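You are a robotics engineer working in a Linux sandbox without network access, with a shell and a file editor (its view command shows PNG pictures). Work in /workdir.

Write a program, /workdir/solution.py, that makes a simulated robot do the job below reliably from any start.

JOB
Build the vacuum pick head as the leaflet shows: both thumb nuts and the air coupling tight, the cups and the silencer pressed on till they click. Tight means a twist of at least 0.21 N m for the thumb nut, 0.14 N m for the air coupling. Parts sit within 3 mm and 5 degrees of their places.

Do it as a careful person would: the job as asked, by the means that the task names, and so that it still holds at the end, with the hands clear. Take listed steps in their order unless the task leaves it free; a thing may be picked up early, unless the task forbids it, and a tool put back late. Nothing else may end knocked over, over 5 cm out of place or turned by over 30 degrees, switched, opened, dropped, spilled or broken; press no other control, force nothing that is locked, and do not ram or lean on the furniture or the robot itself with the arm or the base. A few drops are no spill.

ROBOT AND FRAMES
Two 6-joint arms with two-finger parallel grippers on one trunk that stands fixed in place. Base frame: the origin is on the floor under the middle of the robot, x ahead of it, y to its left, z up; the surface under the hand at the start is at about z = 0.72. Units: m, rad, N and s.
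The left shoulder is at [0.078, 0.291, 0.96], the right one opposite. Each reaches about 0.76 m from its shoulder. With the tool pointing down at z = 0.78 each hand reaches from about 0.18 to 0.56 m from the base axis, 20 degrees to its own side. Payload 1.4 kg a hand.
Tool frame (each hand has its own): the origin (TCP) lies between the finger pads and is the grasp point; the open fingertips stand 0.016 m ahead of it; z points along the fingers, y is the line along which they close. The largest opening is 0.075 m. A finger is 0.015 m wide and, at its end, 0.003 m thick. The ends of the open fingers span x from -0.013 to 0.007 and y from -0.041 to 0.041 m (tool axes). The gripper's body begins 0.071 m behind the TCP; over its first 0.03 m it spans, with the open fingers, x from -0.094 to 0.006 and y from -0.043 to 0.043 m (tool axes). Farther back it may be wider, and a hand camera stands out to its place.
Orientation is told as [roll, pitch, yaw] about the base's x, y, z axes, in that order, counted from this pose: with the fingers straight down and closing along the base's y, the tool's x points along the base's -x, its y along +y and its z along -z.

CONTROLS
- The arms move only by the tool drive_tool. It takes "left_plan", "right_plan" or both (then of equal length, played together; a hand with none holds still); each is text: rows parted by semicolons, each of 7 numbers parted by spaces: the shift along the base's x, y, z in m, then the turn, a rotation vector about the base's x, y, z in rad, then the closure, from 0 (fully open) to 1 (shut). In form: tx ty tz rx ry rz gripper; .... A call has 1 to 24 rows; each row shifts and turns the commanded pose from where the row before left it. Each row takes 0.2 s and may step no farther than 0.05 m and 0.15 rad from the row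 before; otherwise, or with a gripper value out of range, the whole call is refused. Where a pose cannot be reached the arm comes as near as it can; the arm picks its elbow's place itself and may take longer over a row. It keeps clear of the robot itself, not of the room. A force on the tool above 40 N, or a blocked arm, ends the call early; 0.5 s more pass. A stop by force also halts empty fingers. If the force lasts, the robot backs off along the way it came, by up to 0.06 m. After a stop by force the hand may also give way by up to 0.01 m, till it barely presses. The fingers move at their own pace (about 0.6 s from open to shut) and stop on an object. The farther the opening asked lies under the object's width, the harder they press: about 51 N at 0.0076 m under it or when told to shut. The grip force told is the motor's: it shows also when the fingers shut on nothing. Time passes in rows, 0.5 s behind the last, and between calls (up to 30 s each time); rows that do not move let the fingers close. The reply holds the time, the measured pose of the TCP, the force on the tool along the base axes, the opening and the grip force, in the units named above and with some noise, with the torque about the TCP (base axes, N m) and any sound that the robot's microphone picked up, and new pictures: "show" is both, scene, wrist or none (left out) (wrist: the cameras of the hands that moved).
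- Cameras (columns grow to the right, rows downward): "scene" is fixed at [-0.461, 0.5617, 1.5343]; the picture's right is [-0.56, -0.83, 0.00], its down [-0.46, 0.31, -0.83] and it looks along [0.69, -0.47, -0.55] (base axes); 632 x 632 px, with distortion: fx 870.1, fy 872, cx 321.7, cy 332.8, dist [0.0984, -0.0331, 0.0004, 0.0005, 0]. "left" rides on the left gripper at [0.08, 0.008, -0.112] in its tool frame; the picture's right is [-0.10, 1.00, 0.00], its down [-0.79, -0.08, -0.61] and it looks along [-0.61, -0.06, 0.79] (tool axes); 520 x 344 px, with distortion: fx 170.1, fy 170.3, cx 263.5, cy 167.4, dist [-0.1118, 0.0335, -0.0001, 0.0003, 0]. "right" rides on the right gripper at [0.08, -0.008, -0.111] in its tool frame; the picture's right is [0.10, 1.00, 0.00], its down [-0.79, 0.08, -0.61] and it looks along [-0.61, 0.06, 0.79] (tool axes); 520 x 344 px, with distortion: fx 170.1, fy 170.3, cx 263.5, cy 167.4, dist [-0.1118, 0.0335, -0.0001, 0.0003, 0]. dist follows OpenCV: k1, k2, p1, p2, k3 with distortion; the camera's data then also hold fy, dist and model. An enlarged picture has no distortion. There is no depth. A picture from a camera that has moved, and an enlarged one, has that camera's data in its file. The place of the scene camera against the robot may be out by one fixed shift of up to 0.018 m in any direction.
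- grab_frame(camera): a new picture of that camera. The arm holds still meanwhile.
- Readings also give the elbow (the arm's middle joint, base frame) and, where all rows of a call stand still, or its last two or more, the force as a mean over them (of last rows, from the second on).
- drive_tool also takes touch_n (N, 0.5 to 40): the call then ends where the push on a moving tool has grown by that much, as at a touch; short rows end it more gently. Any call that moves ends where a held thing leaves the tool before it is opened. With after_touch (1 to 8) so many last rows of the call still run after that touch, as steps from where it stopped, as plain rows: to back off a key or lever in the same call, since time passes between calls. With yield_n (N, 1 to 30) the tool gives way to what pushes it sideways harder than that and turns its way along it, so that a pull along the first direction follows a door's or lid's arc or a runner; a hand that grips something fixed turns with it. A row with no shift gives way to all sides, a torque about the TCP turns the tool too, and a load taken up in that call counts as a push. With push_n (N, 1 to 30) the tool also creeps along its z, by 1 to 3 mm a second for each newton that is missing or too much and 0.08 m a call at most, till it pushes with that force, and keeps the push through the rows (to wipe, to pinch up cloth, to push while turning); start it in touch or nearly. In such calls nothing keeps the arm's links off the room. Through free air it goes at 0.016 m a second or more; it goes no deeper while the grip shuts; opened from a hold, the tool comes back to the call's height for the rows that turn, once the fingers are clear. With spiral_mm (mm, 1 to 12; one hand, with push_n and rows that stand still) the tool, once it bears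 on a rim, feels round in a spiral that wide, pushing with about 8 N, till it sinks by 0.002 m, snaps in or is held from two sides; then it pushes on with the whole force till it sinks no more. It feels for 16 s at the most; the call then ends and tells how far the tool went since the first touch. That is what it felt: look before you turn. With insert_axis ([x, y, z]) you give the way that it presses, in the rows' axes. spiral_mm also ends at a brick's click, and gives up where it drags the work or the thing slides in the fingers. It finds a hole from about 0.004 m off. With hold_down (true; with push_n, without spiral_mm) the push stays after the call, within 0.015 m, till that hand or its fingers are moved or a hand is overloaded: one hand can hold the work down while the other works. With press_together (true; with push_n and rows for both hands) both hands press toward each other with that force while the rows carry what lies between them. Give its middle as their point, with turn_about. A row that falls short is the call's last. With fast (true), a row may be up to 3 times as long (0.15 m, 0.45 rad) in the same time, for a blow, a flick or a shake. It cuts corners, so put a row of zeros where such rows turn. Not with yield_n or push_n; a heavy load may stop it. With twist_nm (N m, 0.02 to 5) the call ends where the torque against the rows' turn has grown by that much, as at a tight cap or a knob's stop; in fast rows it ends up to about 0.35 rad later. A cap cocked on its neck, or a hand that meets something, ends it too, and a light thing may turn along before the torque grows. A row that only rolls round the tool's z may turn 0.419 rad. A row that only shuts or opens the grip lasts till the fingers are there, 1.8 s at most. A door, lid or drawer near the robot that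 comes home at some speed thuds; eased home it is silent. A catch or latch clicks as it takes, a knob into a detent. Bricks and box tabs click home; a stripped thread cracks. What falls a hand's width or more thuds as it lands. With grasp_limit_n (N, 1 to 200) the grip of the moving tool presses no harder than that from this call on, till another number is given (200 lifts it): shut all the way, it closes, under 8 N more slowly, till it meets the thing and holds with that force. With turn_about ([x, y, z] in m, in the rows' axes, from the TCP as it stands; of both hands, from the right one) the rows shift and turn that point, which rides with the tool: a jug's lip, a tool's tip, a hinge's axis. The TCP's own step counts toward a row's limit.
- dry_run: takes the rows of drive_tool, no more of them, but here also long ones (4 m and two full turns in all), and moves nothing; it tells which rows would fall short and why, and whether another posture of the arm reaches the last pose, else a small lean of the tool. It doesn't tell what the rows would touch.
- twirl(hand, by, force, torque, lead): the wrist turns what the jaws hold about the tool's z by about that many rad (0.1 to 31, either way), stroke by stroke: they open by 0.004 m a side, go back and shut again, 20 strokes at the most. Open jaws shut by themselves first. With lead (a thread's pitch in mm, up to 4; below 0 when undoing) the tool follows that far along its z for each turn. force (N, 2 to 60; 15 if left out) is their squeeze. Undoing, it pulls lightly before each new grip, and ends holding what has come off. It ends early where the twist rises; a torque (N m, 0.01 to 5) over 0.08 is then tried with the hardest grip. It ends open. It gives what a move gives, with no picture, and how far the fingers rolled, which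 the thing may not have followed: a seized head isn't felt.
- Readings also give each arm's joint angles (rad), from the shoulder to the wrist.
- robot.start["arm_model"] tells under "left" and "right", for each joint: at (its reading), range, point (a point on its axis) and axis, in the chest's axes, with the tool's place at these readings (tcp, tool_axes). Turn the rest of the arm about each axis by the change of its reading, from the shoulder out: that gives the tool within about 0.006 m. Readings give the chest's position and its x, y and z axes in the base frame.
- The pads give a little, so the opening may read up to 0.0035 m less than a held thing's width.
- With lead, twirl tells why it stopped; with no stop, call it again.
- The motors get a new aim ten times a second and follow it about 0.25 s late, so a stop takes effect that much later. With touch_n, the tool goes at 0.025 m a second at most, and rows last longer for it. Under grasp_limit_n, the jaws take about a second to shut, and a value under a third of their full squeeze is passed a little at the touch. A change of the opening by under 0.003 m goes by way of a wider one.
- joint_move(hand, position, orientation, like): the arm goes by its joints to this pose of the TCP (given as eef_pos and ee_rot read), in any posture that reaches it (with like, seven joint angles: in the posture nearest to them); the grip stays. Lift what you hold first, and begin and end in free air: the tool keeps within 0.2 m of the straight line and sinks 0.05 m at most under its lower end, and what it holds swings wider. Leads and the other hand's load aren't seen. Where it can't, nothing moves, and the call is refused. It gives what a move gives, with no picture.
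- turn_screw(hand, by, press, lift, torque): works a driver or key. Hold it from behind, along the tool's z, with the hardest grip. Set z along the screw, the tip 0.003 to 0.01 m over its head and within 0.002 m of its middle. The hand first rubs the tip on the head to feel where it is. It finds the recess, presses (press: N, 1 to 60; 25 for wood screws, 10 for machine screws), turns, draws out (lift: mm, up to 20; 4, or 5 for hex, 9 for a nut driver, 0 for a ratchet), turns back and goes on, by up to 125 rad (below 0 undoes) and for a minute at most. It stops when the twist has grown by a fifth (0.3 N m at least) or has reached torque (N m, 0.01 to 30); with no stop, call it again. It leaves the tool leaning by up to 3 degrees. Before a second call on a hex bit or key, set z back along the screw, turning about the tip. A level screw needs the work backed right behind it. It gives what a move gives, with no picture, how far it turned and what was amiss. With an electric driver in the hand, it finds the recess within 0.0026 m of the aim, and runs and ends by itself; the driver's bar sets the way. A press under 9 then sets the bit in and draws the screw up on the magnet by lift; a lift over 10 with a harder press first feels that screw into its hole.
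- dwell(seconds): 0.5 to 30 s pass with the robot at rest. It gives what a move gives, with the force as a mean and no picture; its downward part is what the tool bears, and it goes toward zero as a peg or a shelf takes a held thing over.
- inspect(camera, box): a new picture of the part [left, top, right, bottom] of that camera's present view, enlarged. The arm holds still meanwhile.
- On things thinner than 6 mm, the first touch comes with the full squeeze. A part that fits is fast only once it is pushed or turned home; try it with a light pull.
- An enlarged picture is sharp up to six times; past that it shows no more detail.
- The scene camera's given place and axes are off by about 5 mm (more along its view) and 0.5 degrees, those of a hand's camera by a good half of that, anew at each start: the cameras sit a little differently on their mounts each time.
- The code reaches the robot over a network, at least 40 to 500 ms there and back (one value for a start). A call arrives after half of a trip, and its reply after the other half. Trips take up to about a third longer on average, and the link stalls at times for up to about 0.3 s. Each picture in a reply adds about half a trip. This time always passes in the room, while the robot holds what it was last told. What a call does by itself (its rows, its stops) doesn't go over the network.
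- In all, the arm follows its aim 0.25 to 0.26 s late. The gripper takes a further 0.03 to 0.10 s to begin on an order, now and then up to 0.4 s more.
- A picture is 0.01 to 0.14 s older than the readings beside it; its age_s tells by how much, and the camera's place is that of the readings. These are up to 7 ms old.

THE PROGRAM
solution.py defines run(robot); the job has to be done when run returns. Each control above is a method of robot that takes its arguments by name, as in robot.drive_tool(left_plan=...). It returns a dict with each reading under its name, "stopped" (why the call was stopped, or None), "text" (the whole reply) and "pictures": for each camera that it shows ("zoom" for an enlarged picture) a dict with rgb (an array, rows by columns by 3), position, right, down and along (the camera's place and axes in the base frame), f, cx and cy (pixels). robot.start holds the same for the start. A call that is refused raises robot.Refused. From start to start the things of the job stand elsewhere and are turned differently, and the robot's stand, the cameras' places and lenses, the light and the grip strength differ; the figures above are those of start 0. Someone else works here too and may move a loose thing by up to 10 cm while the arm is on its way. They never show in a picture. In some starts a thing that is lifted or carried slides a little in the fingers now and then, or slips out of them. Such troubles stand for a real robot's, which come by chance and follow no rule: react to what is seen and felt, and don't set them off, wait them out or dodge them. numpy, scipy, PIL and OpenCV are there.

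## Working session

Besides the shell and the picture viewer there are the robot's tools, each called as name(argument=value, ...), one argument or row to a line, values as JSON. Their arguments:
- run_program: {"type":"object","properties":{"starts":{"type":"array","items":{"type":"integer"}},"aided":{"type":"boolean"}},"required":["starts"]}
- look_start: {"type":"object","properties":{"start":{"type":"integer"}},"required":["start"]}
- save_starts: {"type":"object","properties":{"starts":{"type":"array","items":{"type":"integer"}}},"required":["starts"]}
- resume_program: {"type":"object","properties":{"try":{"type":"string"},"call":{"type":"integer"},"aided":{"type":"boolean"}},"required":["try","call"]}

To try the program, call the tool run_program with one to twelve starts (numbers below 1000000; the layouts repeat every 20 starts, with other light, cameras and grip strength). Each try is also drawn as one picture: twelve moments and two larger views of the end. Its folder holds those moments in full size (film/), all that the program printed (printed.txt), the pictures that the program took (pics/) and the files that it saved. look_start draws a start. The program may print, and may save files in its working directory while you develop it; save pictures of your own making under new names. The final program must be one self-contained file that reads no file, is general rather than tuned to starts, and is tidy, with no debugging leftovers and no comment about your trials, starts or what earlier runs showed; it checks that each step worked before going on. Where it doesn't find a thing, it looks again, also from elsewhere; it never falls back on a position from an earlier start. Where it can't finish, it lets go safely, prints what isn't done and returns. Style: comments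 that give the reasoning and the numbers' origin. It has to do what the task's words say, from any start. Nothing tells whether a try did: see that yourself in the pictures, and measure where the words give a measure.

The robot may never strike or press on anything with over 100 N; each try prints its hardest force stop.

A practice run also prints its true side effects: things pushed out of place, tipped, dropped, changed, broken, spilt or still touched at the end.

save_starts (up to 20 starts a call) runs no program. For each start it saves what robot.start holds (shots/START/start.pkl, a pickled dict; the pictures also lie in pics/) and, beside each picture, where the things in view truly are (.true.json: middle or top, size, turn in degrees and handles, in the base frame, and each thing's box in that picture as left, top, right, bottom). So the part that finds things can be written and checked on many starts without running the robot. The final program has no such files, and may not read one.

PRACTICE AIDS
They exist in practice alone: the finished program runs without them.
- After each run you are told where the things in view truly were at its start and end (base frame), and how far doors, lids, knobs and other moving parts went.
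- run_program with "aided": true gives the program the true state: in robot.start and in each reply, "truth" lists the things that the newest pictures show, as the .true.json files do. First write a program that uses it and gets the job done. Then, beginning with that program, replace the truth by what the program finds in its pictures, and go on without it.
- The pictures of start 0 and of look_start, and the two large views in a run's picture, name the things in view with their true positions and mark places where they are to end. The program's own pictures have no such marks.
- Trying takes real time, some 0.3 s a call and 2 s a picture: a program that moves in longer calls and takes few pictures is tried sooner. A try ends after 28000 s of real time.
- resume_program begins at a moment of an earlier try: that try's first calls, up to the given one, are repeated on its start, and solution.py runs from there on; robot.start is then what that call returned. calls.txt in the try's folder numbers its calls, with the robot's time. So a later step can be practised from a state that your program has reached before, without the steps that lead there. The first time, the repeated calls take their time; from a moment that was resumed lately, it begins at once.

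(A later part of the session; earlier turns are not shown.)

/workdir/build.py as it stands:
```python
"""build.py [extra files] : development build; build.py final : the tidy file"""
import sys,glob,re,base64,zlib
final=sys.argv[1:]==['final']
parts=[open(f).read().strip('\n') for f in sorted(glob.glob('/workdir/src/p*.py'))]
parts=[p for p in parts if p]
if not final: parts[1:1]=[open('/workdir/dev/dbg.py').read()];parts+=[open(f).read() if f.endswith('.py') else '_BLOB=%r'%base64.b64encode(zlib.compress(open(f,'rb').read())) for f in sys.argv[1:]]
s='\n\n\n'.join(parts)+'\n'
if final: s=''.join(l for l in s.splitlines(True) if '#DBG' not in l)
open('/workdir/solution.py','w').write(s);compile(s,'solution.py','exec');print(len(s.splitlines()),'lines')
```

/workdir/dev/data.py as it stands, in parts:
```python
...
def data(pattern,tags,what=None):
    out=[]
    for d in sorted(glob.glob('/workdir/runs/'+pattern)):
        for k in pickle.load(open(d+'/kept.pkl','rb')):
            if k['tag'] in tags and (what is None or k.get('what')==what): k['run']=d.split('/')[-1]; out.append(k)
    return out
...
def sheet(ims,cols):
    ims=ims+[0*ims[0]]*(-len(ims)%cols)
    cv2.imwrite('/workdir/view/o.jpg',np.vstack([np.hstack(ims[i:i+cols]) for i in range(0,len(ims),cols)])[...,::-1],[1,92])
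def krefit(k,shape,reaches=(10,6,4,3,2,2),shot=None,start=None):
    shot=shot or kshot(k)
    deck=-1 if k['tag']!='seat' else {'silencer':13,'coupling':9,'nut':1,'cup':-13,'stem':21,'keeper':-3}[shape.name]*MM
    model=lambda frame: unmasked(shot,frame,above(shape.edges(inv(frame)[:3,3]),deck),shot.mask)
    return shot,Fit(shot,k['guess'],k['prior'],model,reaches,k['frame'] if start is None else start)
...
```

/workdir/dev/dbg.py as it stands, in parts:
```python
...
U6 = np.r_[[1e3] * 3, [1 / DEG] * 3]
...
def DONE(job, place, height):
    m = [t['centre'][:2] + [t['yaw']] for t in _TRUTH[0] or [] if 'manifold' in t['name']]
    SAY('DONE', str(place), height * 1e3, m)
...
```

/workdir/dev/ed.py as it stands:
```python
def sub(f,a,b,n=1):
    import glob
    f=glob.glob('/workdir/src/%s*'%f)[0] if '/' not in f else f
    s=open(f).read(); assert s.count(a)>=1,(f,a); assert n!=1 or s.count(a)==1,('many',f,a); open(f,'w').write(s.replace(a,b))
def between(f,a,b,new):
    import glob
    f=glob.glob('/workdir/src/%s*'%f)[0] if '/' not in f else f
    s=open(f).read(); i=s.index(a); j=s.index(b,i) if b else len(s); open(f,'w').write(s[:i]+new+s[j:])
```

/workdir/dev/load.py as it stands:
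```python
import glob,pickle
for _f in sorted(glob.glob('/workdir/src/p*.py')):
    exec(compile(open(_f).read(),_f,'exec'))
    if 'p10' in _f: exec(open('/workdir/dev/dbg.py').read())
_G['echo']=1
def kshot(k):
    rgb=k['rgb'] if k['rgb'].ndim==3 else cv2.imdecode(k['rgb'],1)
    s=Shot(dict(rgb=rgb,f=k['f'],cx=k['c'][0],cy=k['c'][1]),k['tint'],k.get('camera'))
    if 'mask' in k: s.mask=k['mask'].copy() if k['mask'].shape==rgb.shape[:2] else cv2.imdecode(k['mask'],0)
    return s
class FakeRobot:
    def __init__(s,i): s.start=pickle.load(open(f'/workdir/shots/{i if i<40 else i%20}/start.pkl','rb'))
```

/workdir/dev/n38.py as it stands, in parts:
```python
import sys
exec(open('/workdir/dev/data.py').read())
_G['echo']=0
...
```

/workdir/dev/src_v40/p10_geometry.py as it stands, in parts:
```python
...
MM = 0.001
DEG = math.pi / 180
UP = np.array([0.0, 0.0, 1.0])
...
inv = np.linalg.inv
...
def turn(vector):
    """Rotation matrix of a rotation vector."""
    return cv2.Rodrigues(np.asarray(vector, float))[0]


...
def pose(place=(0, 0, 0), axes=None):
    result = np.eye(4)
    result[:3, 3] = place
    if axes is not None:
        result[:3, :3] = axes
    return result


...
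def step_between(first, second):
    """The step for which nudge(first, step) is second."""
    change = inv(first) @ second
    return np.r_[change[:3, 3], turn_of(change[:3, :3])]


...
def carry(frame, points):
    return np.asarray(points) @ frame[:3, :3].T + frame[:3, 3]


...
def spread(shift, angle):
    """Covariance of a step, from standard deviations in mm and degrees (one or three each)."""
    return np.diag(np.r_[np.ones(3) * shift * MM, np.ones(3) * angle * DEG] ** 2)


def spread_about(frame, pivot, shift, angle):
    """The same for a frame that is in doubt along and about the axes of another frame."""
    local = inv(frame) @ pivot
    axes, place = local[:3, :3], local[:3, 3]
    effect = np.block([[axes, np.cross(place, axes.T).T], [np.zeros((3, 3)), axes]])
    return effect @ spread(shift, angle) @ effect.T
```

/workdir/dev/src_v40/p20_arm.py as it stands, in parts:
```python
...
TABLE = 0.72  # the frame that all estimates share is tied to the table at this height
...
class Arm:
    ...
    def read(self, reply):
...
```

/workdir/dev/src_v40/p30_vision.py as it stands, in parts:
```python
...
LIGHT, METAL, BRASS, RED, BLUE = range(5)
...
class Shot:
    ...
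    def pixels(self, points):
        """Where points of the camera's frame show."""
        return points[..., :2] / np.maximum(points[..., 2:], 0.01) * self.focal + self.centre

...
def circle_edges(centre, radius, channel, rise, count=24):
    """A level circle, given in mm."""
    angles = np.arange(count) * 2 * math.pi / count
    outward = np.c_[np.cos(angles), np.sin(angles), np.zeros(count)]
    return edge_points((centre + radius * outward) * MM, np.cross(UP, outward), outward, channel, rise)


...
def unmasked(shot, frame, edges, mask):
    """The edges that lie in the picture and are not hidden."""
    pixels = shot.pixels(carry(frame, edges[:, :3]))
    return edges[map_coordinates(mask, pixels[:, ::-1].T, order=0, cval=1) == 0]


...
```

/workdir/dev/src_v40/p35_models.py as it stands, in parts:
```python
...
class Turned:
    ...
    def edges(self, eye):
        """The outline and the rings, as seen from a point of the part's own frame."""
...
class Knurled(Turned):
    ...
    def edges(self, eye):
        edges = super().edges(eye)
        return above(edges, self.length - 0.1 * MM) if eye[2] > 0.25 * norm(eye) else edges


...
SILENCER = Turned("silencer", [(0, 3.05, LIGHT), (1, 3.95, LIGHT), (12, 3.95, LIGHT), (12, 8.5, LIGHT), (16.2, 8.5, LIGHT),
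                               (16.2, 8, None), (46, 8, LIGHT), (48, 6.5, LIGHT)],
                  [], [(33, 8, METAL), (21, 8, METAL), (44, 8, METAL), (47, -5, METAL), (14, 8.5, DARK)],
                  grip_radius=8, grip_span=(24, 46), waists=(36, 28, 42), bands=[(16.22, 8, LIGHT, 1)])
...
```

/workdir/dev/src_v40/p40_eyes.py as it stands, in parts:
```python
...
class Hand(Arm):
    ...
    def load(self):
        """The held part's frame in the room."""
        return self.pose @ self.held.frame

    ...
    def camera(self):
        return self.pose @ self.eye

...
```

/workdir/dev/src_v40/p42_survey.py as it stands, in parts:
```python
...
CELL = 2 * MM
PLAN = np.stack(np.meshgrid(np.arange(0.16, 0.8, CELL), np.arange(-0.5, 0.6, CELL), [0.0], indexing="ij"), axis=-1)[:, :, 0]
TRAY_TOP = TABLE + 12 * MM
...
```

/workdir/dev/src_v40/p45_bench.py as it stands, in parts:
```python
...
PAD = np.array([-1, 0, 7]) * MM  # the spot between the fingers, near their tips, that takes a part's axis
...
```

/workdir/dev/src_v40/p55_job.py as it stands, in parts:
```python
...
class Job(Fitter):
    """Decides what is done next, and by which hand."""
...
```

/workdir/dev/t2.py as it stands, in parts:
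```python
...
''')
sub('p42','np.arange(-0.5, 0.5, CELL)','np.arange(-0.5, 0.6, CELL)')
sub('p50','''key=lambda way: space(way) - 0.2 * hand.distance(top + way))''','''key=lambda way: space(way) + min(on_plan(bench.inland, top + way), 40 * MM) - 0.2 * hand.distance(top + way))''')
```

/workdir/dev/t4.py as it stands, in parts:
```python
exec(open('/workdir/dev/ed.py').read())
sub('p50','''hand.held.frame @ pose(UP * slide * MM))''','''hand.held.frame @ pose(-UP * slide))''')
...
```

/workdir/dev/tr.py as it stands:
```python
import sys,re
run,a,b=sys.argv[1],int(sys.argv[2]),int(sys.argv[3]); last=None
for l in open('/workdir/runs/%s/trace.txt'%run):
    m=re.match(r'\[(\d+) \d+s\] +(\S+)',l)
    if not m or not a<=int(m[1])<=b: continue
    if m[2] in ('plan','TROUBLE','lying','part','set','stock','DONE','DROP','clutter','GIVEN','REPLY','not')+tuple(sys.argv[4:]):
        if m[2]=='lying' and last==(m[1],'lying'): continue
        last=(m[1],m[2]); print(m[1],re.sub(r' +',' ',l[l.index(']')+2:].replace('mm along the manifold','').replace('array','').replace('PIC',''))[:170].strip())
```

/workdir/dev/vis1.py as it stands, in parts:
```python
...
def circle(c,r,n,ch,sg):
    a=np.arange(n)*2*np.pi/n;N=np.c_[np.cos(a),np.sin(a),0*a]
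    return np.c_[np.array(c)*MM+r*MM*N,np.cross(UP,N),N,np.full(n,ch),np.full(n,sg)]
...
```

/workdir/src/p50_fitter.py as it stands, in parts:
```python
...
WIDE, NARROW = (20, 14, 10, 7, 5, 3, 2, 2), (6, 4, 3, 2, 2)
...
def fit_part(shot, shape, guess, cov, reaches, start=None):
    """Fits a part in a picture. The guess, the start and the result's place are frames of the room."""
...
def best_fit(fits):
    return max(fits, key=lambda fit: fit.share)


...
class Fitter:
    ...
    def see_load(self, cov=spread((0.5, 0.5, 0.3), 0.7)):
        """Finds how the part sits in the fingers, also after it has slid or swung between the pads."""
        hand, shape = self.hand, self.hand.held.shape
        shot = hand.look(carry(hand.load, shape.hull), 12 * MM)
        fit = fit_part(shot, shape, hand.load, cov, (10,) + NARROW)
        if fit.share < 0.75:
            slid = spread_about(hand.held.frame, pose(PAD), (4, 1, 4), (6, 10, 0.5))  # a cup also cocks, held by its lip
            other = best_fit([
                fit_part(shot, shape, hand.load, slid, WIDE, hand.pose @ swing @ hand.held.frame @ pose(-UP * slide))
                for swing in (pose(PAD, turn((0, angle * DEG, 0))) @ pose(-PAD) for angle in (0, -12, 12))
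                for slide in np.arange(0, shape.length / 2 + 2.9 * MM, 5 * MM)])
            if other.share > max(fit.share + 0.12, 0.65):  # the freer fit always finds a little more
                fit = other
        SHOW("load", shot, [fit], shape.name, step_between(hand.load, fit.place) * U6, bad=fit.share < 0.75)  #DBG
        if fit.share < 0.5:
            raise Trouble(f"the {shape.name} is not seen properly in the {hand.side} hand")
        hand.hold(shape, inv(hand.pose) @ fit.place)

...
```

```bash
cd /workdir; cat > dev/n39.py <<'EOF'
exec(open('/workdir/dev/data.py').read())
D=[k for k in data('044_start79',('load',),'silencer')]
ims=[]
for k in D:
    s=kshot(k); fr=k['frame']
    e=unmasked(s,fr,SILENCER.edges(inv(fr)[:3,3]),s.mask); px=s.pixels(carry(fr,e[:,:3]))
    im=s.rgb.copy()
    for q in px: cv2.circle(im,tuple(int(x) for x in q),1,(0,255,0),-1)
    cv2.putText(im,'%d %.2f'%(k['n'],k['share']),(3,14),0,.5,(255,255,0),1)
    ims.append(cv2.resize(im,(400,265)))
sheet(ims[:9],3)
EOF
python3 dev/n39.py; grep -n "silencer" runs/044_start79/trace.txt | sed -n 1,22p | cut -c1-200
```

```text
18:[110 187s] lying 121/0.82 silencer 0.56 [0.644 0.272 0.729] [ 1.  -0.1 -0.2] ['silencer'] PIC
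19:[110 187s] stock stem:6 keeper:1 nut:2 cup:6 coupling:1 silencer:1 least 0.64 lying [('stem', array([0.45, 0.15, 0.73]), array([-0.9 ,  0.41, -0.14])), ('silencer', array([0.64, 0.27, 0.73]), array
404:[939 1680s] plan the silencer at +32 mm along the manifold left 23.30 [0.644 0.272 0.729] [ 1.  -0.1 -0.2] 351.76 lean 32.00 14.00 36.00 roll 0.00
405:[942 1686s] part 102/0.79 silencer [-2.  -0.9 -1.7  1.2 -0.5 -0.7] PIC
407:[950 1694s] load 45/1.00 silencer [ 0.5 -0.  -0.  -0.3 -1.3 -0. ] 
408:[953 1704s] load 41/0.93 silencer [-0.041  0.042 -0.044  0.279  0.362 -0.   ] 
410:[960 1712s] plan the silencer at +32 mm along the manifold left 21.86 [0.304 0.318 0.728] [0.2 1.  0. ] 79.42 lean 0.00 14.00 36.00 roll 0.00
411:[963 1718s] part 133/0.82 silencer [-0.5  3.   1.7 -3.   0.6 -0.2] PIC
414:[971 1726s] load 74/0.70 silencer [ 0.243 -0.11  -0.144 -0.097 -0.4   -0.   ] PIC
415:[974 1733s] load 82/0.77 silencer [-0.066  0.036 -0.009  0.019  0.067 -0.   ] 
417:[981 1741s] plan the silencer at +32 mm along the manifold left 11.71 [0.291 0.315 0.728] [-0.499  0.866  0.   ] -60.04 lean 46.00 14.00 36.00 roll 0.00
418:[985 1750s] part 91/0.69 silencer [ 0.4  0.4 -2.7  4.1  2.4  0.3] PIC
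420:[994 1764s] lying 151/0.89 silencer 0.80 [0.29  0.315 0.728] [-0.497  0.866 -0.054] ['silencer'] PIC
421:[994 1764s] lying 165/0.94 silencer 0.80 [0.29  0.315 0.728] [-0.497  0.866 -0.054] ['silencer'] PIC
422:[994 1764s] lying 152/0.93 silencer 0.80 [0.29  0.315 0.728] [-0.497  0.866 -0.054] ['silencer'] PIC
423:[994 1764s] plan the silencer at +32 mm along the manifold left 11.71 [0.29  0.315 0.728] [-0.497  0.866 -0.054] -60.13 lean 46.00 14.00 36.00 roll 0.00
424:[997 1797s] part 112/0.81 silencer [ 0.532 -0.009 -0.214  0.864  0.507  0.717] PIC
426:[1005 1806s] load 48/0.87 silencer [-0.2  0.1 -0.1  0.1  1.8  0. ] 
427:[1008 1812s] load 55/1.00 silencer [-14.6  -2.2 -28.1  -0.8  10.9   0.8] 
429:[1013 1816s] load 54/1.00 silencer [-0.019 -0.041 -0.148 -0.029  0.088 -0.   ] 
437:[1029 1836s] seat 21/0.34 silencer [ 0.1 -0.1 -2.4  0.7  1.   0. ] PIC
438:[1029 1836s] TROUBLE the silencer at +32 mm along the manifold is not seen there
```

View /workdir/view/o.jpg

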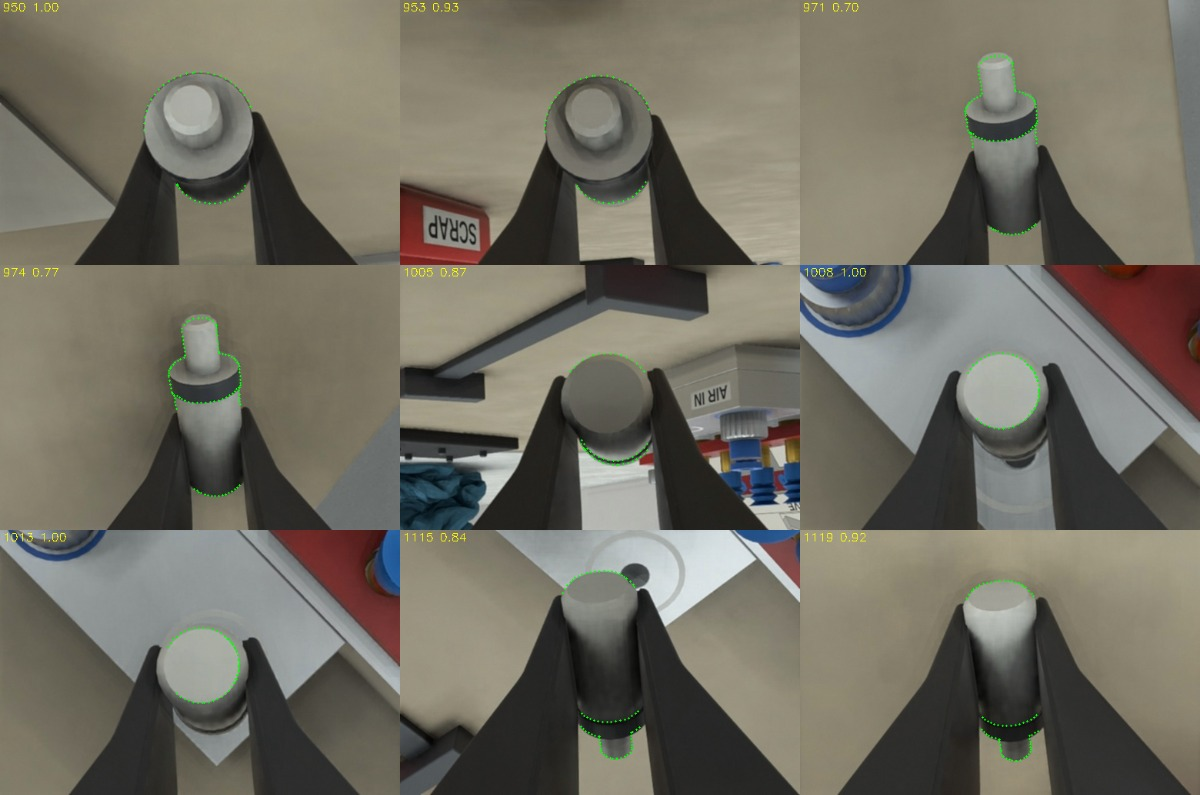

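```bash
cd /workdir; cat > dev/n40.py <<'EOF'
exec(open('/workdir/dev/data.py').read())
import copy
S2=copy.copy(SILENCER); S2.rings=np.vstack([SILENCER.rings,circle_edges((0,0,48),6.5,LIGHT,0,40)])
for tag in ('load','part','seat'):
    D=data('04[0-4]_start*',(tag,),'silencer'); R=[]
    for k in D:
        s=kshot(k); r=[]
        cov=spread((0.5, 0.5, 0.3), 0.7) if tag=='load' else k['prior']
        k2=dict(k,prior=cov)
        for sh in (SILENCER,S2):
            f=krefit(k2,sh,shot=s,start=k['guess'] if tag=='load' else None)[1]; r+=[f.share,f.hits,*(step_between(k['guess'],f.frame)*U6)[[2,4]]]
        R.append(r)
        if min(r[0],r[4])<.72: print(tag,k['run'],k['n'],np.array(r))
    R=np.array(R); print(tag,len(R),'mean',R.mean(0),'sd',R.std(0))
EOF
python3 dev/n40.py; grep -h "load" runs/04[0-4]_start*/trace.txt | python3 -c "
import sys,re,numpy as np
for l in sys.stdin:
    m=re.match(r'\[(\d+) \d+s\] load (\d+)/([\d.]+) (\w+) \[(.*)\]',l)
    if m:
        v=np.array(m.group(5).split(),float)
        if np.abs(v[:3]).max()>3 or np.abs(v[3:]).max()>5: print(l.strip())
"
```

```text
load 041_start25 283 [  0.72  86.     0.04   0.44   0.67 103.     0.     0.56]
load 044_start79 971 [ 0.72 76.   -0.15 -0.32  0.75 88.   -0.15 -0.34]
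load 044_start79 1005 [ 0.87 48.   -0.12  1.71  0.55 48.    0.04 -0.  ]
load 044_start79 1013 [ 1.   55.   -0.14  0.11  0.59 55.   -0.14  0.11]
load 044_start79 1137 [ 0.69 37.   -0.03  0.88  0.78 68.   -0.27  0.6 ]
load 044_start79 1141 [ 0.64 34.   -0.04  0.37  0.66 58.   -0.13 -1.2 ]
load 83 mean [  0.85  78.7    0.01   0.15   0.85 105.16  -0.02   0.05] sd [ 0.07 16.72  0.14  0.43  0.07 20.19  0.19  0.48]
part 040_start21 171 [  0.63 102.     2.43  -0.35   0.68 137.     2.39  -0.25]
part 040_start22 214 [  0.61 102.     0.98  -0.03   0.59 122.     1.01   0.04]
part 042_start41 851 [  0.69 112.     1.69  -0.21   0.71 145.     1.65   0.03]
part 042_start43 829 [  0.73 105.     1.71   0.04   0.7  130.     1.94   0.64]
part 042_start46 967 [  0.59  96.     1.36  -0.1    0.6  122.     1.33  -0.02]
part 042_start47 874 [  0.64 101.     1.42   0.47   0.65 129.     1.42   0.46]
part 042_start49 865 [  0.7  114.    -1.66  -0.35   0.76 154.    -1.78   0.04]
part 042_start51 1024 [  0.65 103.     1.61   0.4    0.67 134.     1.65   0.27]
part 042_start54 1063 [  0.57  89.    -0.25   0.06   0.58 116.    -0.3    0.24]
part 043_start61 849 [  0.71 115.     2.13  -0.06   0.74 151.     2.12  -0.01]
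part 043_start66 889 [  0.69 110.     1.35  -0.03   0.75 151.     1.44  -0.02]
part 043_start67 892 [  0.73 115.     0.98   0.41   0.7  139.     1.1    0.26]
part 044_start72 958 [  0.68 106.     1.14   0.54   0.63 125.     1.25   0.58]
part 044_start74 838 [  0.63 100.    -0.57   0.34   0.57 112.    -0.29   0.39]
part 044_start75 921 [  0.67 105.     0.64   0.06   0.7  139.     0.43   0.32]
part 044_start77 882 [  0.72 113.     1.85   0.3    0.76 151.     1.86   0.16]
part 044_start78 821 [  0.67  99.     1.23  -0.15   0.73 136.     1.77   0.67]
part 044_start79 985 [  0.71  93.    -0.03  -4.74   0.73 129.    -1.06  -2.72]
part 044_start86 956 [  0.59  96.     1.27   0.1    0.64 128.     1.35  -0.03]
part 044_start89 877 [  0.69 110.    -1.     0.07   0.69 138.    -0.98   0.23]
part 044_start91 1060 [  0.72 117.     1.22  -0.12   0.75 151.     1.16   0.02]
part 43 mean [  0.72 110.16   0.79   0.14   0.73 140.58   0.84   0.35] sd [ 0.06  9.72  0.99  0.92  0.07 13.52  1.06  0.76]
seat 042_start47 905 [ 0.74 81.   -0.33 -0.45  0.65 98.   -0.31 -0.27]
seat 042_start54 1090 [  0.67  80.    -0.26  -0.75   0.66 105.    -0.17  -0.4 ]
seat 043_start63 880 [  0.71  83.     1.    -0.12   0.76 120.     0.26   0.64]
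seat 043_start71 1147 [ 0.08 10.    8.78 -0.17  0.06 10.    8.72 -0.2 ]
seat 043_start71 1234 [ 0.08 10.    9.32  0.22  0.07 11.    8.26  0.27]
seat 043_start71 1334 [ 0.08 10.    8.71  0.46  0.06  9.    8.71  0.44]
seat 043_start71 1438 [ 0.08 10.    9.05 -0.83  0.09 15.    8.66 -0.92]
seat 043_start71 1524 [ 0.09 11.    9.59  0.02  0.07 11.    9.57 -0.03]
seat 044_start79 1029 [ 0.28 16.    4.85  1.73  0.42 44.   -8.59  0.03]
seat 044_start79 1039 [ 0.22 26.    4.45  0.87  0.23 37.    4.86  0.48]
seat 40 mean [  0.73  83.83   1.62   0.16   0.73 112.22   1.11   0.08] sd [ 0.29 34.5   3.02  0.51  0.28 45.11  3.31  0.4 ]
[227 311s] load 77/0.93 stem [ 0.4 -0.3 -3.3 -0.3  1.1 -0. ]
[691 1195s] load 41/0.50 cup [  2.8  -0.4   1.4   0.  -11.7  -0. ] PIC
[701 1208s] load 62/0.76 cup [  1.2  -0.4   5.7   0.2 -11.7  -0. ]
[255 353s] load 72/0.82 stem [  0.4  -0.2 -23.9   0.   -0.6   0. ]
[305 418s] load 202/0.97 keeper [-0.1 -0.2 -3.7 -3.  -0.  -0.1]
[743 1283s] load 82/0.96 cup [ 0.3 -2.1 -0.2 -5.1 -0.3  0. ]
[700 1154s] load 90/0.98 cup [ 0.8 -2.   0.5 -5.3 -1.   0. ]
[222 345s] load 81/0.94 stem [ 2.3 -0.2 -3.1  0.   2.2 -0. ]
[247 378s] load 80/0.96 stem [ 0.5 -0.4 -3.6 -0.4  1.7 -0.1]
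[1008 1812s] load 55/1.00 silencer [-14.6  -2.2 -28.1  -0.8  10.9   0.8]
[763 1554s] load 89/0.65 coupling [ 1.7 -0.2 -2.2  1.3  7.3  1.1] PIC
[174 262s] load 101/0.89 stem [  3.7   0.5 -10.1   0.5  -2.6   0.2]
```

```bash
cd /workdir; cat > dev/n41.py <<'EOF'
exec(open('/workdir/dev/data.py').read())
import copy
S2=copy.copy(SILENCER); S2.rings=np.vstack([SILENCER.rings,circle_edges((0,0,48),6.5,LIGHT,0,24)])
J=Job(FakeRobot(79)); hand=J.hands[1]
for k in data('044_start79',('load',),'silencer')+data('041_start25',('load',),'silencer'):
    s=kshot(k); load=s.camera@k['guess']; tool=s.camera@inv(hand.eye); held=inv(tool)@load
    for sh in (SILENCER,S2):
        f=fit_part(s,sh,load,spread((0.5, 0.5, 0.3), 0.7),(10,)+NARROW); out='%s %d first %.2f'%(k['run'][-2:],k['n'],f.share)
        slid=spread_about(held,pose(PAD),(4,1,4),(6,10,.5))
        for top in (10,25):
            o=best_fit([fit_part(s,sh,load,slid,WIDE,tool@sw@held@pose(-UP*d*MM)) for sw in (pose(PAD,turn((0,a*DEG,0)))@pose(-PAD) for a in (0,-12,12)) for d in range(0,top+1,5)])
            out+=' | %.2f %s'%(o.share,(step_between(load,o.place)*U6)[[0,2,4]].round(1))
        print(out)
EOF
python3 dev/n41.py
```

```text
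79 950 first 0.98 | 1.00 [ 0.9  0.7 -1.7] | 1.00 [ 0.9  0.7 -1.7]
79 950 first 0.98 | 1.00 [ 0.9  0.7 -1.7] | 1.00 [ 0.9  0.7 -1.7]
79 953 first 0.93 | 0.95 [-0.6 -1.4  0.9] | 0.95 [-0.6 -1.4  0.9]
79 953 first 0.93 | 0.95 [-0.6 -1.4  0.9] | 0.95 [-0.6 -1.4  0.9]
79 971 first 0.72 | 0.75 [-4.5 -3.2  1.6] | 0.75 [-4.5 -3.2  1.6]
79 971 first 0.73 | 0.77 [-4.5 -3.1  1.6] | 0.77 [-4.5 -3.1  1.6]
79 974 first 0.78 | 0.88 [-5.1 -3.1  2.2] | 0.88 [-5.1 -3.1  2.2]
79 974 first 0.79 | 0.88 [-5.2 -3.1  2.2] | 0.88 [-5.2 -3.1  2.2]
79 1005 first 0.87 | 0.64 [-1.3  0.6  3.4] | 0.67 [-1.2  4.8  5.8]
79 1005 first 0.89 | 0.67 [-1.3 -1.4  2.7] | 0.68 [-1.3 -1.4  2.7]
79 1008 first 0.79 | 0.85 [-0.6  1.4  2.6] | 1.00 [-14.8 -27.9  11.1]
79 1008 first 0.76 | 0.61 [-0.4 -8.6 -1. ] | 0.61 [-0.4 -8.6 -1. ]
79 1013 first 1.00 | 0.98 [-0.4 -1.3  0.6] | 1.00 [-0.3 -1.3  0.5]
79 1013 first 0.71 | 0.71 [-0.4 -1.3  0.5] | 0.71 [-0.4 -1.3  0.5]
79 1115 first 0.76 | 0.82 [-0.6 -1.2 -0.9] | 0.82 [-0.6 -1.2 -0.9]
79 1115 first 0.77 | 0.81 [1.  0.5 1.9] | 0.81 [1.  0.5 1.9]
79 1119 first 0.90 | 0.93 [1.  0.9 1.4] | 0.93 [1.  0.9 1.4]
79 1119 first 0.84 | 0.92 [1.2 1.3 2. ] | 0.92 [1.2 1.3 2. ]
79 1137 first 0.69 | 0.71 [-1.2  0.6  2.6] | 0.71 [-1.2  0.6  2.6]
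79 1137 first 0.77 | 0.76 [-0.6 -1.2  0.8] | 0.76 [-0.6 -1.2  0.8]
79 1141 first 0.64 | 0.76 [ 1.  -0.3 -0.5] | 0.76 [ 1.  -0.3 -0.5]
79 1141 first 0.59 | 0.65 [ 0.7 -5.7 -2.5] | 0.65 [ 0.7 -5.7 -2.5]
25 279 first 0.79 | 0.86 [-1.7  0.1  3.9] | 0.86 [-1.7  0.1  3.9]
25 279 first 0.78 | 0.87 [-1.7  0.1  4.1] | 0.87 [-1.7  0.1  4.1]
25 283 first 0.72 | 0.82 [-1.2  0.   2.4] | 0.82 [-1.2  0.   2.4]
25 283 first 0.70 | 0.81 [-1.2  0.   2.5] | 0.81 [-1.2  0.   2.5]
```

```bash
cd /workdir; cat > dev/t5.py <<'EOF'
exec(open('/workdir/dev/ed.py').read())
sub('p50','''            other = best_fit([
''','''            # Seen from its end, a part much farther off looks alike; so that is tried only if nothing else fits.
            farthest = 12 * MM if fit.share > 0.5 else shape.length / 2 + 2 * MM
            other = best_fit([
''')
sub('p50','np.arange(0, shape.length / 2 + 2.9 * MM, 5 * MM)','np.arange(0, farthest, 5 * MM)')
EOF
python3 dev/t5.py; cat > dev/clicks.py <<'EOF'
import sys,glob,re,pickle,collections
sounds=collections.Counter()
for d in sorted(glob.glob('/workdir/runs/%s_start*'%sys.argv[1])):
    L=open(d+'/trace.txt').read().split('\n'); out=[]; last=None
    for l in L:
        m=re.match(r'.*pressed (\d+) \[(.*?)\](.*)',l)
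        if m: last=m.group(1),'snap' in m.group(3)
        m=re.match(r'.*DONE the (\w+) at .* manifold (-?[\d.]+) (.*)',l)
        if m and m.group(1) in('cup','silencer'): out.append('%s%s%s h%s'%(m.group(1)[0],last[0],'' if last[1] else ' NOSNAP',m.group(2)))
    for e in pickle.load(open(d+'/log.pkl','rb')):
        if e['reply'].get('heard'): sounds[re.sub(r'[\d.]+','',str(e['reply']['heard']))]+=1
    print(d[-2:],' | '.join(out))
print(sounds)
EOF
python3 dev/clicks.py 044; python3 dev/clicks.py 043 | tail -13
```

```text
72 c4 h-0.11 | c4 h1.29 | c4 h0.09 | c4 h-0.03 | c4 h0.13 | c4 h0.04 | s4 h0.73
73 c4 h0.42 | c4 h0.37 | c4 h0.12 | c4 h-0.35 | c4 h0.23 | c4 h0.80 | s4 h-0.85
74 c4 h-0.11 | c4 h0.27 | c4 h0.11 | c4 h0.35 | c4 h-0.11 | c4 h-0.58 | s4 h0.24
75 c4 h0.17 | c4 h0.46 | c4 h0.06 | c4 h-0.21 | c4 h0.31 | c4 h0.19 | s4 h0.16
76 c4 h0.12 | c4 h0.32 | c4 h0.05 | c4 h0.09 | c4 h-0.11 | c4 h0.27 | s4 h0.61
77 c4 h0.17 | c4 h0.73 | c4 h-0.26 | c4 h0.20 | c4 h-0.62 | c4 h-0.03 | s4 h-0.03
78 c4 h-0.08 | c4 h0.08 | c4 h-0.04 | c4 h-0.06 | c4 h0.04 | c4 h0.33 | s4 h0.50
79 c4 h0.01 | c4 h0.17 | c4 h0.03 | c4 h0.05 | c4 h-0.17 | c4 h0.06 | s4 h0.17
86 c4 h-0.09 | c4 h0.44 | c4 h-0.48 | c4 h0.02 | c4 h0.19 | c4 h0.13 | s4 h0.13
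88 c4 h-0.01 | c4 h0.33 | c4 h0.43 | c4 h0.71 | c4 h-0.08 | c4 h0.42 | s4 h0.43
89 c4 h0.15 | c4 h0.27 | c4 h-0.09 | c4 h-0.24 | c4 h-0.19 | c4 h-0.26 | s4 h0.27
91 c4 h0.10 | c4 h-0.01 | c4 h-0.27 | c4 h0.22 | c4 h-0.45 | c4 h-0.02 | s4 h0.14
Counter({'snap': 84, 'pop': 1})
60 c4 h0.19 | c4 h-0.26 | c4 h-1.10 | c4 h-0.29 | c4 h0.20 | c4 h-0.17 | s4 h0.71
61 c4 h0.20 | c4 h0.08 | c4 h-0.06 | c4 h-0.01 | c4 h-0.01 | c4 h0.15 | s4 h0.24
62 c4 h0.06 | c4 h0.07 | c4 h-0.24 | c4 h0.55 | c4 h0.61 | c4 h0.31 | s4 h0.85
63 c4 h0.24 | c4 h0.52 | c4 h0.59 | c4 h0.04 | c4 h0.69 | c4 h-0.15 | s4 h0.93
64 c4 h-0.54 | c4 h-0.24 | c4 h-0.40 | c4 h0.06 | c4 h-0.18 | c4 h-0.25 | s4 h0.05
65 c4 h0.29 | c4 h0.29 | c4 h0.64 | c4 h0.56 | c4 h0.63 | c4 h0.52 | s4 h0.73
66 c4 h-0.15 | c4 h0.11 | c4 h-0.73 | c4 h-0.15 | c4 h-0.00 | c4 h0.15 | s4 h0.45
67 c4 h0.36 | c4 h0.26 | c4 h0.22 | c4 h0.04 | c4 h0.32 | c4 h0.40 | s4 h0.29
68 
69 
70 c4 h0.02 | c4 h-0.11 | c4 h0.03 | c4 h0.11 | c4 h-0.22 | c4 h0.10 | s4 h0.24
71 c4 h0.06 | c4 h0.00 | c4 h0.01 | c4 h-0.18 | c4 h-0.15 | c4 h-0.02
Counter({'snap': 69, 'thud': 1})
```

View /workdir/runs/044_start91/film.png

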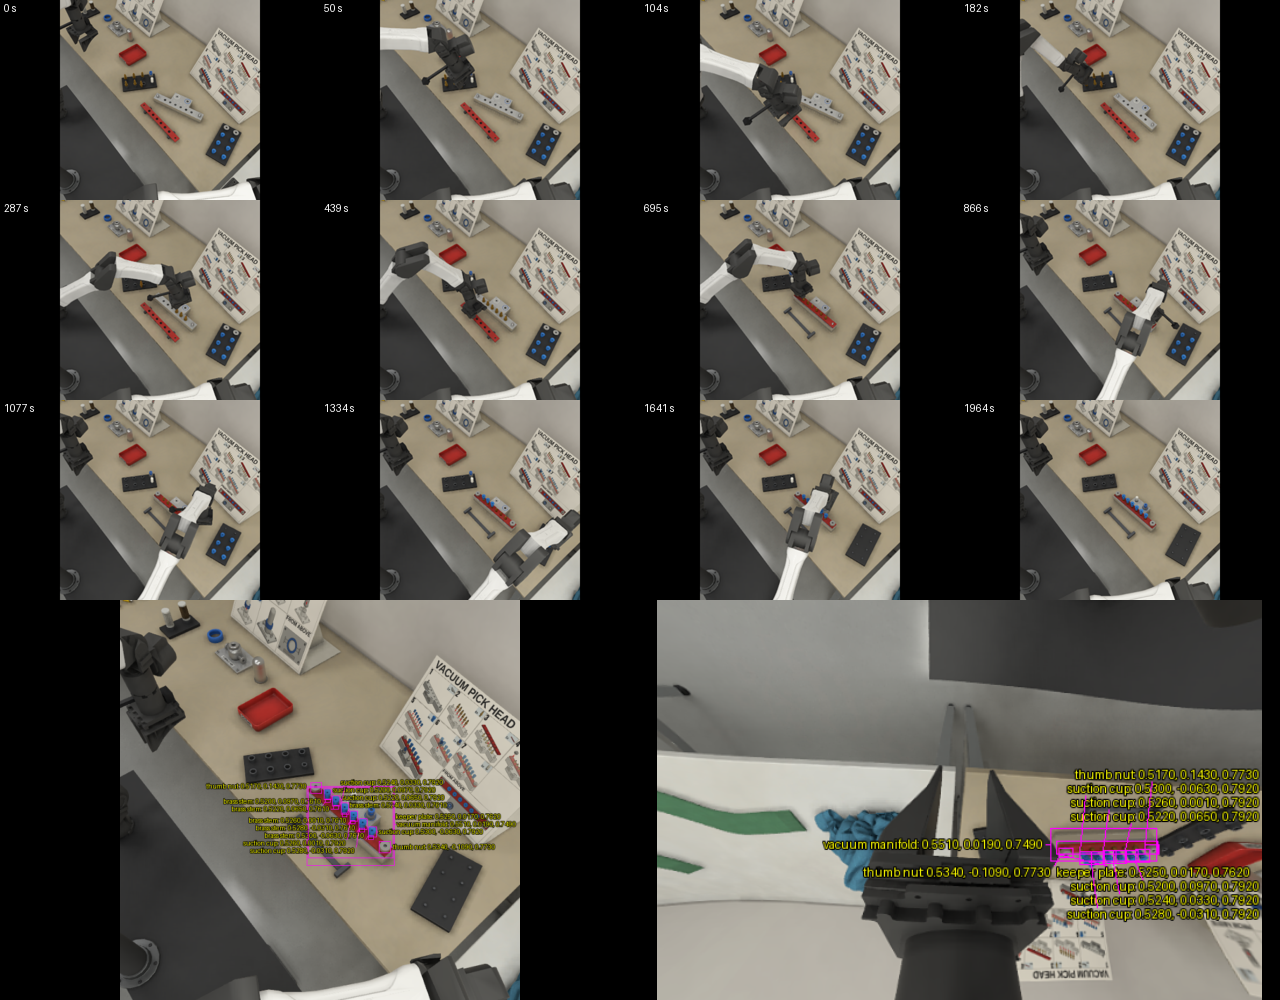

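```bash
cd /workdir; python3 build.py; cat > dev/n42.py <<'EOF'
exec(open('/workdir/dev/data.py').read())
ims=[]
for d in sorted(glob.glob('/workdir/runs/044_start*')):
    for i,e in enumerate(pickle.load(open(d+'/log.pkl','rb'))):
        if 'pop' in str(e['reply'].get('heard')): print(d,i,e['name'],e['reply']['heard']); print('\n'.join(l[:170] for l in open(d+'/trace.txt') if abs(int(l[1:].split()[0])-i)<14).replace('\n\n','\n'))
    shots=[kshot(k) for k in data(d.split('/')[-1],('survey1',))]
    P=np.stack(np.meshgrid(np.arange(.8,.16,-CELL),np.arange(.8,.25,-CELL),[TABLE+.01],indexing='ij'),-1)[:,:,0]
    acc=np.zeros(P.shape); n=np.zeros(P.shape[:2])
    for s in shots:
        px=s.pixels(carry(inv(s.camera),P)).astype('f4'); w=cv2.remap(1-s.mask,px,None,0); acc+=cv2.remap(s.rgb,px,None,1)*w[...,None]; n+=w
    im=(acc/np.maximum(n,1)[...,None]).astype('u1'); im[:,100]=(0,255,0); cv2.putText(im,d[-2:],(3,14),0,.5,(255,255,0),1); ims.append(cv2.resize(im,None,fx=.75,fy=.75))
sheet(ims,6)
EOF
python3 dev/n42.py
```

```text
2411 lines
/workdir/runs/044_start72 726 drive_tool pop
[713 1310s] load 104/0.83 cup [-0.1  0.  -0.1  0.3  0.9 -0. ] 
[714 1310s] man 470/0.89 0.00 [ 0.184  0.394 -0.296 -0.226 -0.121 -0.165] 
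[723 1322s] REPLY left None heard: snap
[723 1322s] in 0 (0.0 0.0 0.0|0.0) (-0.2 -0.4 1.8|-0.0) (0.2 -0.6 -2.0|-0.0) (-1.3 -0.1 -8.2|0.0)
[725 1325s] pressed 4 [-1.1  0.1 -0.8  0.   0.3 -0.1] snap
[727 1327s] REPLY left None heard: pop
[730 1330s] man 420/0.89 0.00 [ 0.451 -0.392  0.369 -0.192 -0.033 -0.274] 
[730 1330s] seat 191/0.97 cup [ 0.2  0.1  1.3 -0.9 -0.1 -0. ] 
[730 1330s] DONE the cup at -48 mm along the manifold 1.29 []
[730 1330s] plan the cup at -16 mm along the manifold right 2.13 [ 0.424 -0.268  0.747] [0. 0. 1.] 5.13 lean 40.00 14.00 15.00 roll 0.00
[734 1340s] part 189/0.98 cup [ 1.7  0.3  0.5 -0.5  0.1  0. ] 
[734 1340s]    upended 0.27
[737 1344s] grip [-0.551  0.029  0.658]
```

View /workdir/view/o.jpg

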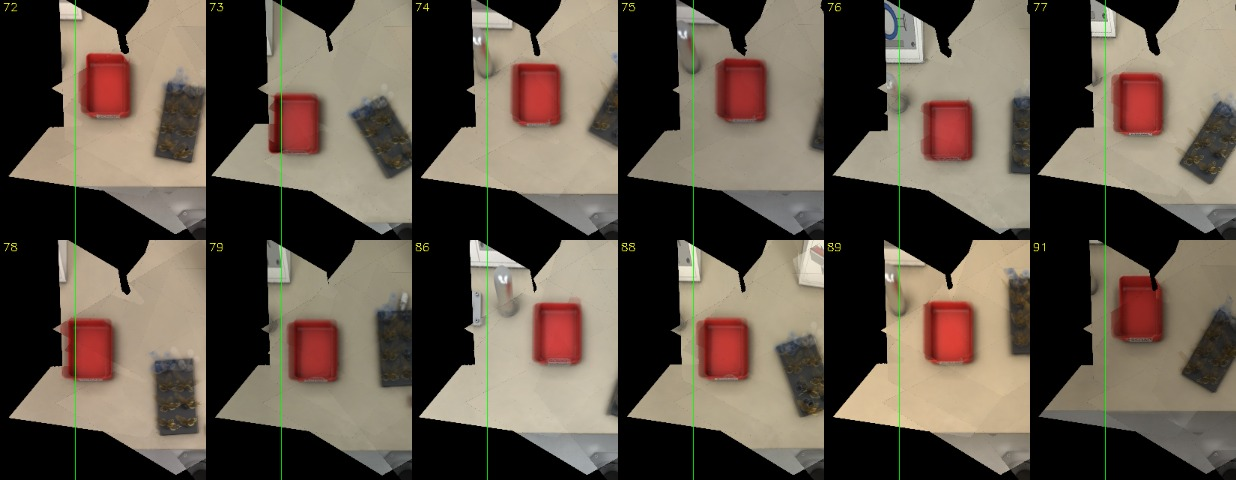

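```bash
cd /workdir; python3 - <<'EOF'
exec(open('/workdir/dev/ed.py').read())
sub('p42','np.arange(-0.5, 0.6, CELL)','np.arange(-0.5, 0.5, CELL)')
EOF
cat dev/calls.py; python3 dev/calls.py 044_start72 718 730 | cut -c1-260; python3 dev/tr.py 044_start72 685 731 | cut -c1-200; grep -l "heard: pop" runs/0*/trace.txt runs/0*/printed.txt 2>/dev/null; grep -h "heard" runs/0*/trace.txt | sed 's/.*heard: //' | sort | uniq -c
```

```text
import sys,pickle,numpy as np
np.set_printoptions(suppress=True,precision=1,linewidth=200)
L=pickle.load(open('/workdir/runs/%s/log.pkl'%sys.argv[1],'rb'))
for i in range(int(sys.argv[2]),int(sys.argv[3])):
    c=L[i]; r=c['reply']; s=c['side']
    if "clock" not in r: print(i+1,c["name"]); continue
    n=len(c['args'].get(s+'_plan','').split(';')) if c['name']=='drive_tool' else 0
    print(i+1,s[0],c['name'][:5],n,'%.1f'%r['clock'],np.array(r[s+'_eef_pos'])*1e3,np.degrees(r[s+'_ee_rot']),'F',np.array(r[s+'_force']),'w %.1f'%(r[s+'_gripper_width']*1e3),r[s+'_gripper_force'],r.get('heard',''),r['stopped'] or '')
719 l drive 1 1315.9 [572.3  77.8 804.9] [ -2.2 -39.7   0.2] F [0.7 0.1 0.3] w 17.9 57.1  
720 l drive 3 1317.2 [572.1  76.4 801.1] [ -2.1 -39.9   0. ] F [-8.5  3.4  2.3] w 17.9 56.4  
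721 l drive 4 1318.8 [572.4  77.3 801.1] [ -2.1 -40.1   0.2] F [-0.4 -0.1  3.6] w 17.9 56.8  
722 l drive 4 1320.4 [570.5  77.6 797.7] [ -2.  -39.5   0. ] F [-0.4  1.   1.1] w 17.9 56.6  
723 l drive 2 1321.5 [570.4  76.  795. ] [ -2.1 -39.4  -0.1] F [-2.8  1.5  1.7] w 17.9 56.8 snap 
724 l drive 4 1323.1 [571.8  77.7 795.2] [ -2.2 -39.8   0.2] F [-0.2 -0.3  2.3] w 17.9 57.0  
725 l drive 5 1324.8 [571.4  78.2 794.4] [ -2.1 -39.4   0. ] F [-0.1  0.5  4.5] w 17.9 57.8  
726 l drive 1 1325.7 [572.3  78.2 795.8] [ -2.2 -39.5   0.1] F [-1.7  1.6 -4.5] w 17.9 57.1  
727 l drive 2 1327.1 [572.3  77.9 796.3] [ -2.2 -39.4   0.1] F [ 0.1 -0.1  0.9] w 25.8 0.1 pop 
728 l drive 4 1328.6 [572.9  77.5 828.9] [ -1.9 -39.   -0.1] F [ 1.5 -0.2 -1.4] w 25.8 0.1  
729 l dwell 0 1329.8 [573.1  77.6 828.7] [ -1.9 -39.   -0.1] F [-0.3  0.2 -0.6] w 25.8 0.1  
730 inspect
691 REPLY left None heard: snap
696 DONE the cup at -80 -0.11 []
696 plan the cup at -48 left 2.79 [ 0.382 -0.242 0.747] [0. 0. 1.] -59.87 lean 40.00 14.00 15.00 roll 0.00
699 part 191/0.99 cup [-1.5 -0.2 3.9 -0.3 0.5 -0. ]
723 REPLY left None heard: snap
727 REPLY left None heard: pop
730 DONE the cup at -48 1.29 []
730 plan the cup at -16 right 2.13 [ 0.424 -0.268 0.747] [0. 0. 1.] 5.13 lean 40.00 14.00 15.00 roll 0.00
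runs/031_start21/trace.txt
runs/031_start27/trace.txt
runs/031_start33/trace.txt
runs/044_start72/trace.txt
      5 pop
    469 snap
      7 snap | stops so far: 1
     24 thud
      1 thud | stopped in row 17 (right hand): the held thing left the tool; the commanded pose is now the measured one
      1 thud | stopped in row 8 (left hand): the held thing left the tool; the commanded pose is now the measured one
```

```bash
cd /workdir; for r in 031_start21 031_start27 031_start33; do echo == $r; grep -B5 -A5 "heard: pop" runs/$r/trace.txt | cut -c1-150; done; cat > dev/n43.py <<'EOF'
import glob,pickle,numpy as np,re
np.set_printoptions(suppress=True,precision=1,linewidth=200)
R=[]
for d in sorted(glob.glob('/workdir/runs/04[34]_start*')):
    L=pickle.load(open(d+'/log.pkl','rb')); T=open(d+'/trace.txt').read().split('\n'); what=None
    for l in T:
        m=re.match(r'\[(\d+) \d+s\] plan the (\w+).* lean ([\d.]+)',l)
        if m: what=m.group(2),float(m.group(3))
        m=re.match(r'\[(\d+) \d+s\] pressed (\d+) .*snap',l)
        if m:
            i=int(m.group(1))-1; s=L[i]['side']; z=[L[j]['reply'][s+'_eef_pos'][2]*1e3 for j in range(i-2,i+3)]; f=[L[j]['reply'][s+'_force'][2] for j in range(i,i+3)]
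            R.append([what[0]=='cup',what[1],z[1]-z[2],z[3]-z[2],z[4]-z[2],*f])
R=np.array(R); print(len(R))
for lean in np.unique(R[:,1]):
    r=R[R[:,1]==lean]; print(lean,len(r),'mean',r[:,2:].mean(0),'max',r[:,2:].max(0),'min',r[:,2:].min(0))
EOF
python3 dev/n43.py
```

```text
== 031_start21
[533 875s] load 96/0.94 cup [ 0.139  0.    -0.065 -0.065 -0.102 -0.   ] 
[534 875s] man 329/0.92 0.00 [-1.3 -0.4  0.1  0.1  0.4  0.4] 
[539 881s] in 1 (-0.8 0.9 0.7|0.2) (-0.1 0.9 -1.3|0.2) (-0.7 -0.6 -4.6|0.2)
[540 882s] REPLY right None heard: snap
[541 884s] pressed 4 [-1.7  0.3 -0.4  0.1  0.5  0.3] snap
[542 885s] REPLY right None heard: pop
[546 889s] man 268/0.89 0.00 [0.451 0.432 0.16  0.084 0.242 0.15 ] 
[546 889s] seat 168/0.97 cup [-0.2 -0.   1.5 -0.4  0.1  0. ] 
[546 889s] DONE the cup at -80 mm along the manifold 1.51 [[0.529, -0.062, -70.0]]
[546 889s] plan the cup at -48 mm along the manifold right 1.86 [ 0.45  -0.366  0.747] -9.71 24.00
[549 896s] part 162/0.95 cup [-4.3 -0.1  1.  -0.5  0.4 -0. ] 
--
[587 944s] load 101/0.96 cup [ 0.119  0.05  -0.103 -0.077  0.203  0.   ] 
[588 944s] man 459/0.77 0.00 [ 0.367  0.451 -0.24  -0.011  0.175  0.446] PIC
[596 954s] in 1 (0.8 0.6 4.5|0.1) (1.2 0.8 -1.6|0.1) (-0.6 -0.1 -6.7|0.1)
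[598 957s] REPLY right None heard: snap
[598 957s] pressed 4 [-1.   0.3 -1.3 -0.1  0.5  0.1] snap
[599 958s] REPLY right None heard: pop
[603 963s] man 393/0.75 0.00 [-0.435  0.261  0.229 -0.014  0.215  0.191] PIC
[603 963s] seat 165/0.94 cup [-0.2  0.   1.3 -0.2 -0.1 -0. ] 
[603 963s] DONE the cup at -16 mm along the manifold 1.30 [[0.529, -0.062, -70.0]]
[603 963s] plan the cup at +16 mm along the manifold right 1.88 [ 0.498 -0.354  0.747] -7.10 24.00
[606 969s] part 163/0.96 cup [-4.6 -0.7  0.5 -0.4  0.5  0. ] 
== 031_start27
[577 834s] load 101/0.89 cup [ 0.249 -0.012 -0.096  0.033 -0.434 -0.   ] 
[578 834s] man 440/0.94 0.00 [-0.715 -0.688 -0.106 -0.005  0.119 -0.155] 
[584 840s] REPLY right None heard: snap
[584 840s] in 1 (0.2 0.4 2.9|0.1) (0.6 0.6 -1.6|0.2) (-1.0 -0.7 -8.4|0.1)
[586 843s] pressed 4 [-0.868  0.284 -0.857 -0.326  0.585  0.156] snap
[587 844s] REPLY right None heard: pop
[591 848s] man 408/0.91 0.00 [ 0.464  0.06   0.28   0.027 -0.067  0.04 ] 
[591 848s] seat 172/0.98 cup [ 0.1  0.   1.3 -0.2 -0.  -0. ] 
[591 848s] DONE the cup at -16 mm along the manifold 1.26 [[0.529, 0.012, 83.0]]
[591 848s] plan the cup at -48 mm along the manifold right 1.78 [ 0.574 -0.304  0.747] -0.45 16.00
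[594 854s] part 159/0.96 cup [-1.5  3.3 -1.4 -0.3  0.2  0. ] 
== 031_start33
[625 934s] load 93/0.90 cup [ 0.512  0.09  -0.514  0.081 -0.093  0.   ] 
[626 934s] man 628/0.92 0.00 [-1.  -1.  -0.   0.1 -0.1 -0. ] 
[643 951s] in 11 (-0.4 0.2 -0.3|0.2) (1.1 -0.0 -0.2|0.1) (0.8 0.2 -0.4|0.1) (0.8 -0.1 -0.7|-0.2) (0.7 -0.2 -0.7|-0.2) (0.5 -0.1 -0.7|-0.2) (0.9 0.0 -0
[645 953s] REPLY right None heard: snap
[645 953s] pressed 4 [-0.785  0.344 -0.795 -0.709  0.017 -0.033] snap
[646 954s] REPLY right None heard: pop
[650 958s] man 555/0.92 0.00 [ 1.5  1.   0.6  0.1 -0.1  0.4] 
[650 958s] seat 154/0.93 cup [ 0.211 -0.135  0.429  0.515  0.123 -0.   ] 
[650 958s] DONE the cup at +16 mm along the manifold 0.43 [[0.476, 0.031, 86.0]]
[650 958s] plan the cup at -16 mm along the manifold right 1.35 [ 0.468 -0.27   0.747] 4.22 0.00
[653 964s] part 143/0.97 cup [-1.2  1.5 -0.5 -0.6  0.1 -0. ] 
153
0.0 48 mean [ 1.1  0.6 -0.4  3.8  0.4  0.3] max [2.7 1.4 1.7 5.7 2.8 1.7] min [-0.1  0.  -4.9  1.5 -1.7 -1.1]
8.0 7 mean [ 0.8  0.6 -0.5  3.   0.8  0.4] max [1.9 1.  1.1 4.5 1.9 0.9] min [ 0.   0.3 -2.7  1.7 -1.2  0. ]
16.0 17 mean [ 0.9  0.7 -0.4  3.9  0.4  0.1] max [2.2 1.4 1.1 5.  2.4 0.8] min [-0.1 -0.1 -4.8  2.1 -2.1 -0.6]
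24.0 43 mean [ 1.1  0.7 -0.4  3.7  0.4  0.3] max [2.9 1.6 1.2 6.6 2.8 1.5] min [-0.1 -0.1 -4.1  1.9 -2.2 -0.8]
32.0 23 mean [ 1.2  1.1 -1.3  3.9  0.9  0.2] max [3.1 2.2 1.3 4.9 2.2 1.1] min [ 0.3  0.3 -5.2  1.9 -0.8 -0.6]
40.0 14 mean [ 1.3  1.1 -1.5  3.9  0.4  0.3] max [2.2 1.7 1.9 5.  3.5 1.5] min [ 0.6  0.4 -4.4  2.4 -4.5 -0.8]
46.0 1 mean [ 1.3  1.5 -2.3  4.  -1.5 -0.2] max [ 1.3  1.5 -2.3  4.  -1.5 -0.2] min [ 1.3  1.5 -2.3  4.  -1.5 -0.2]
```

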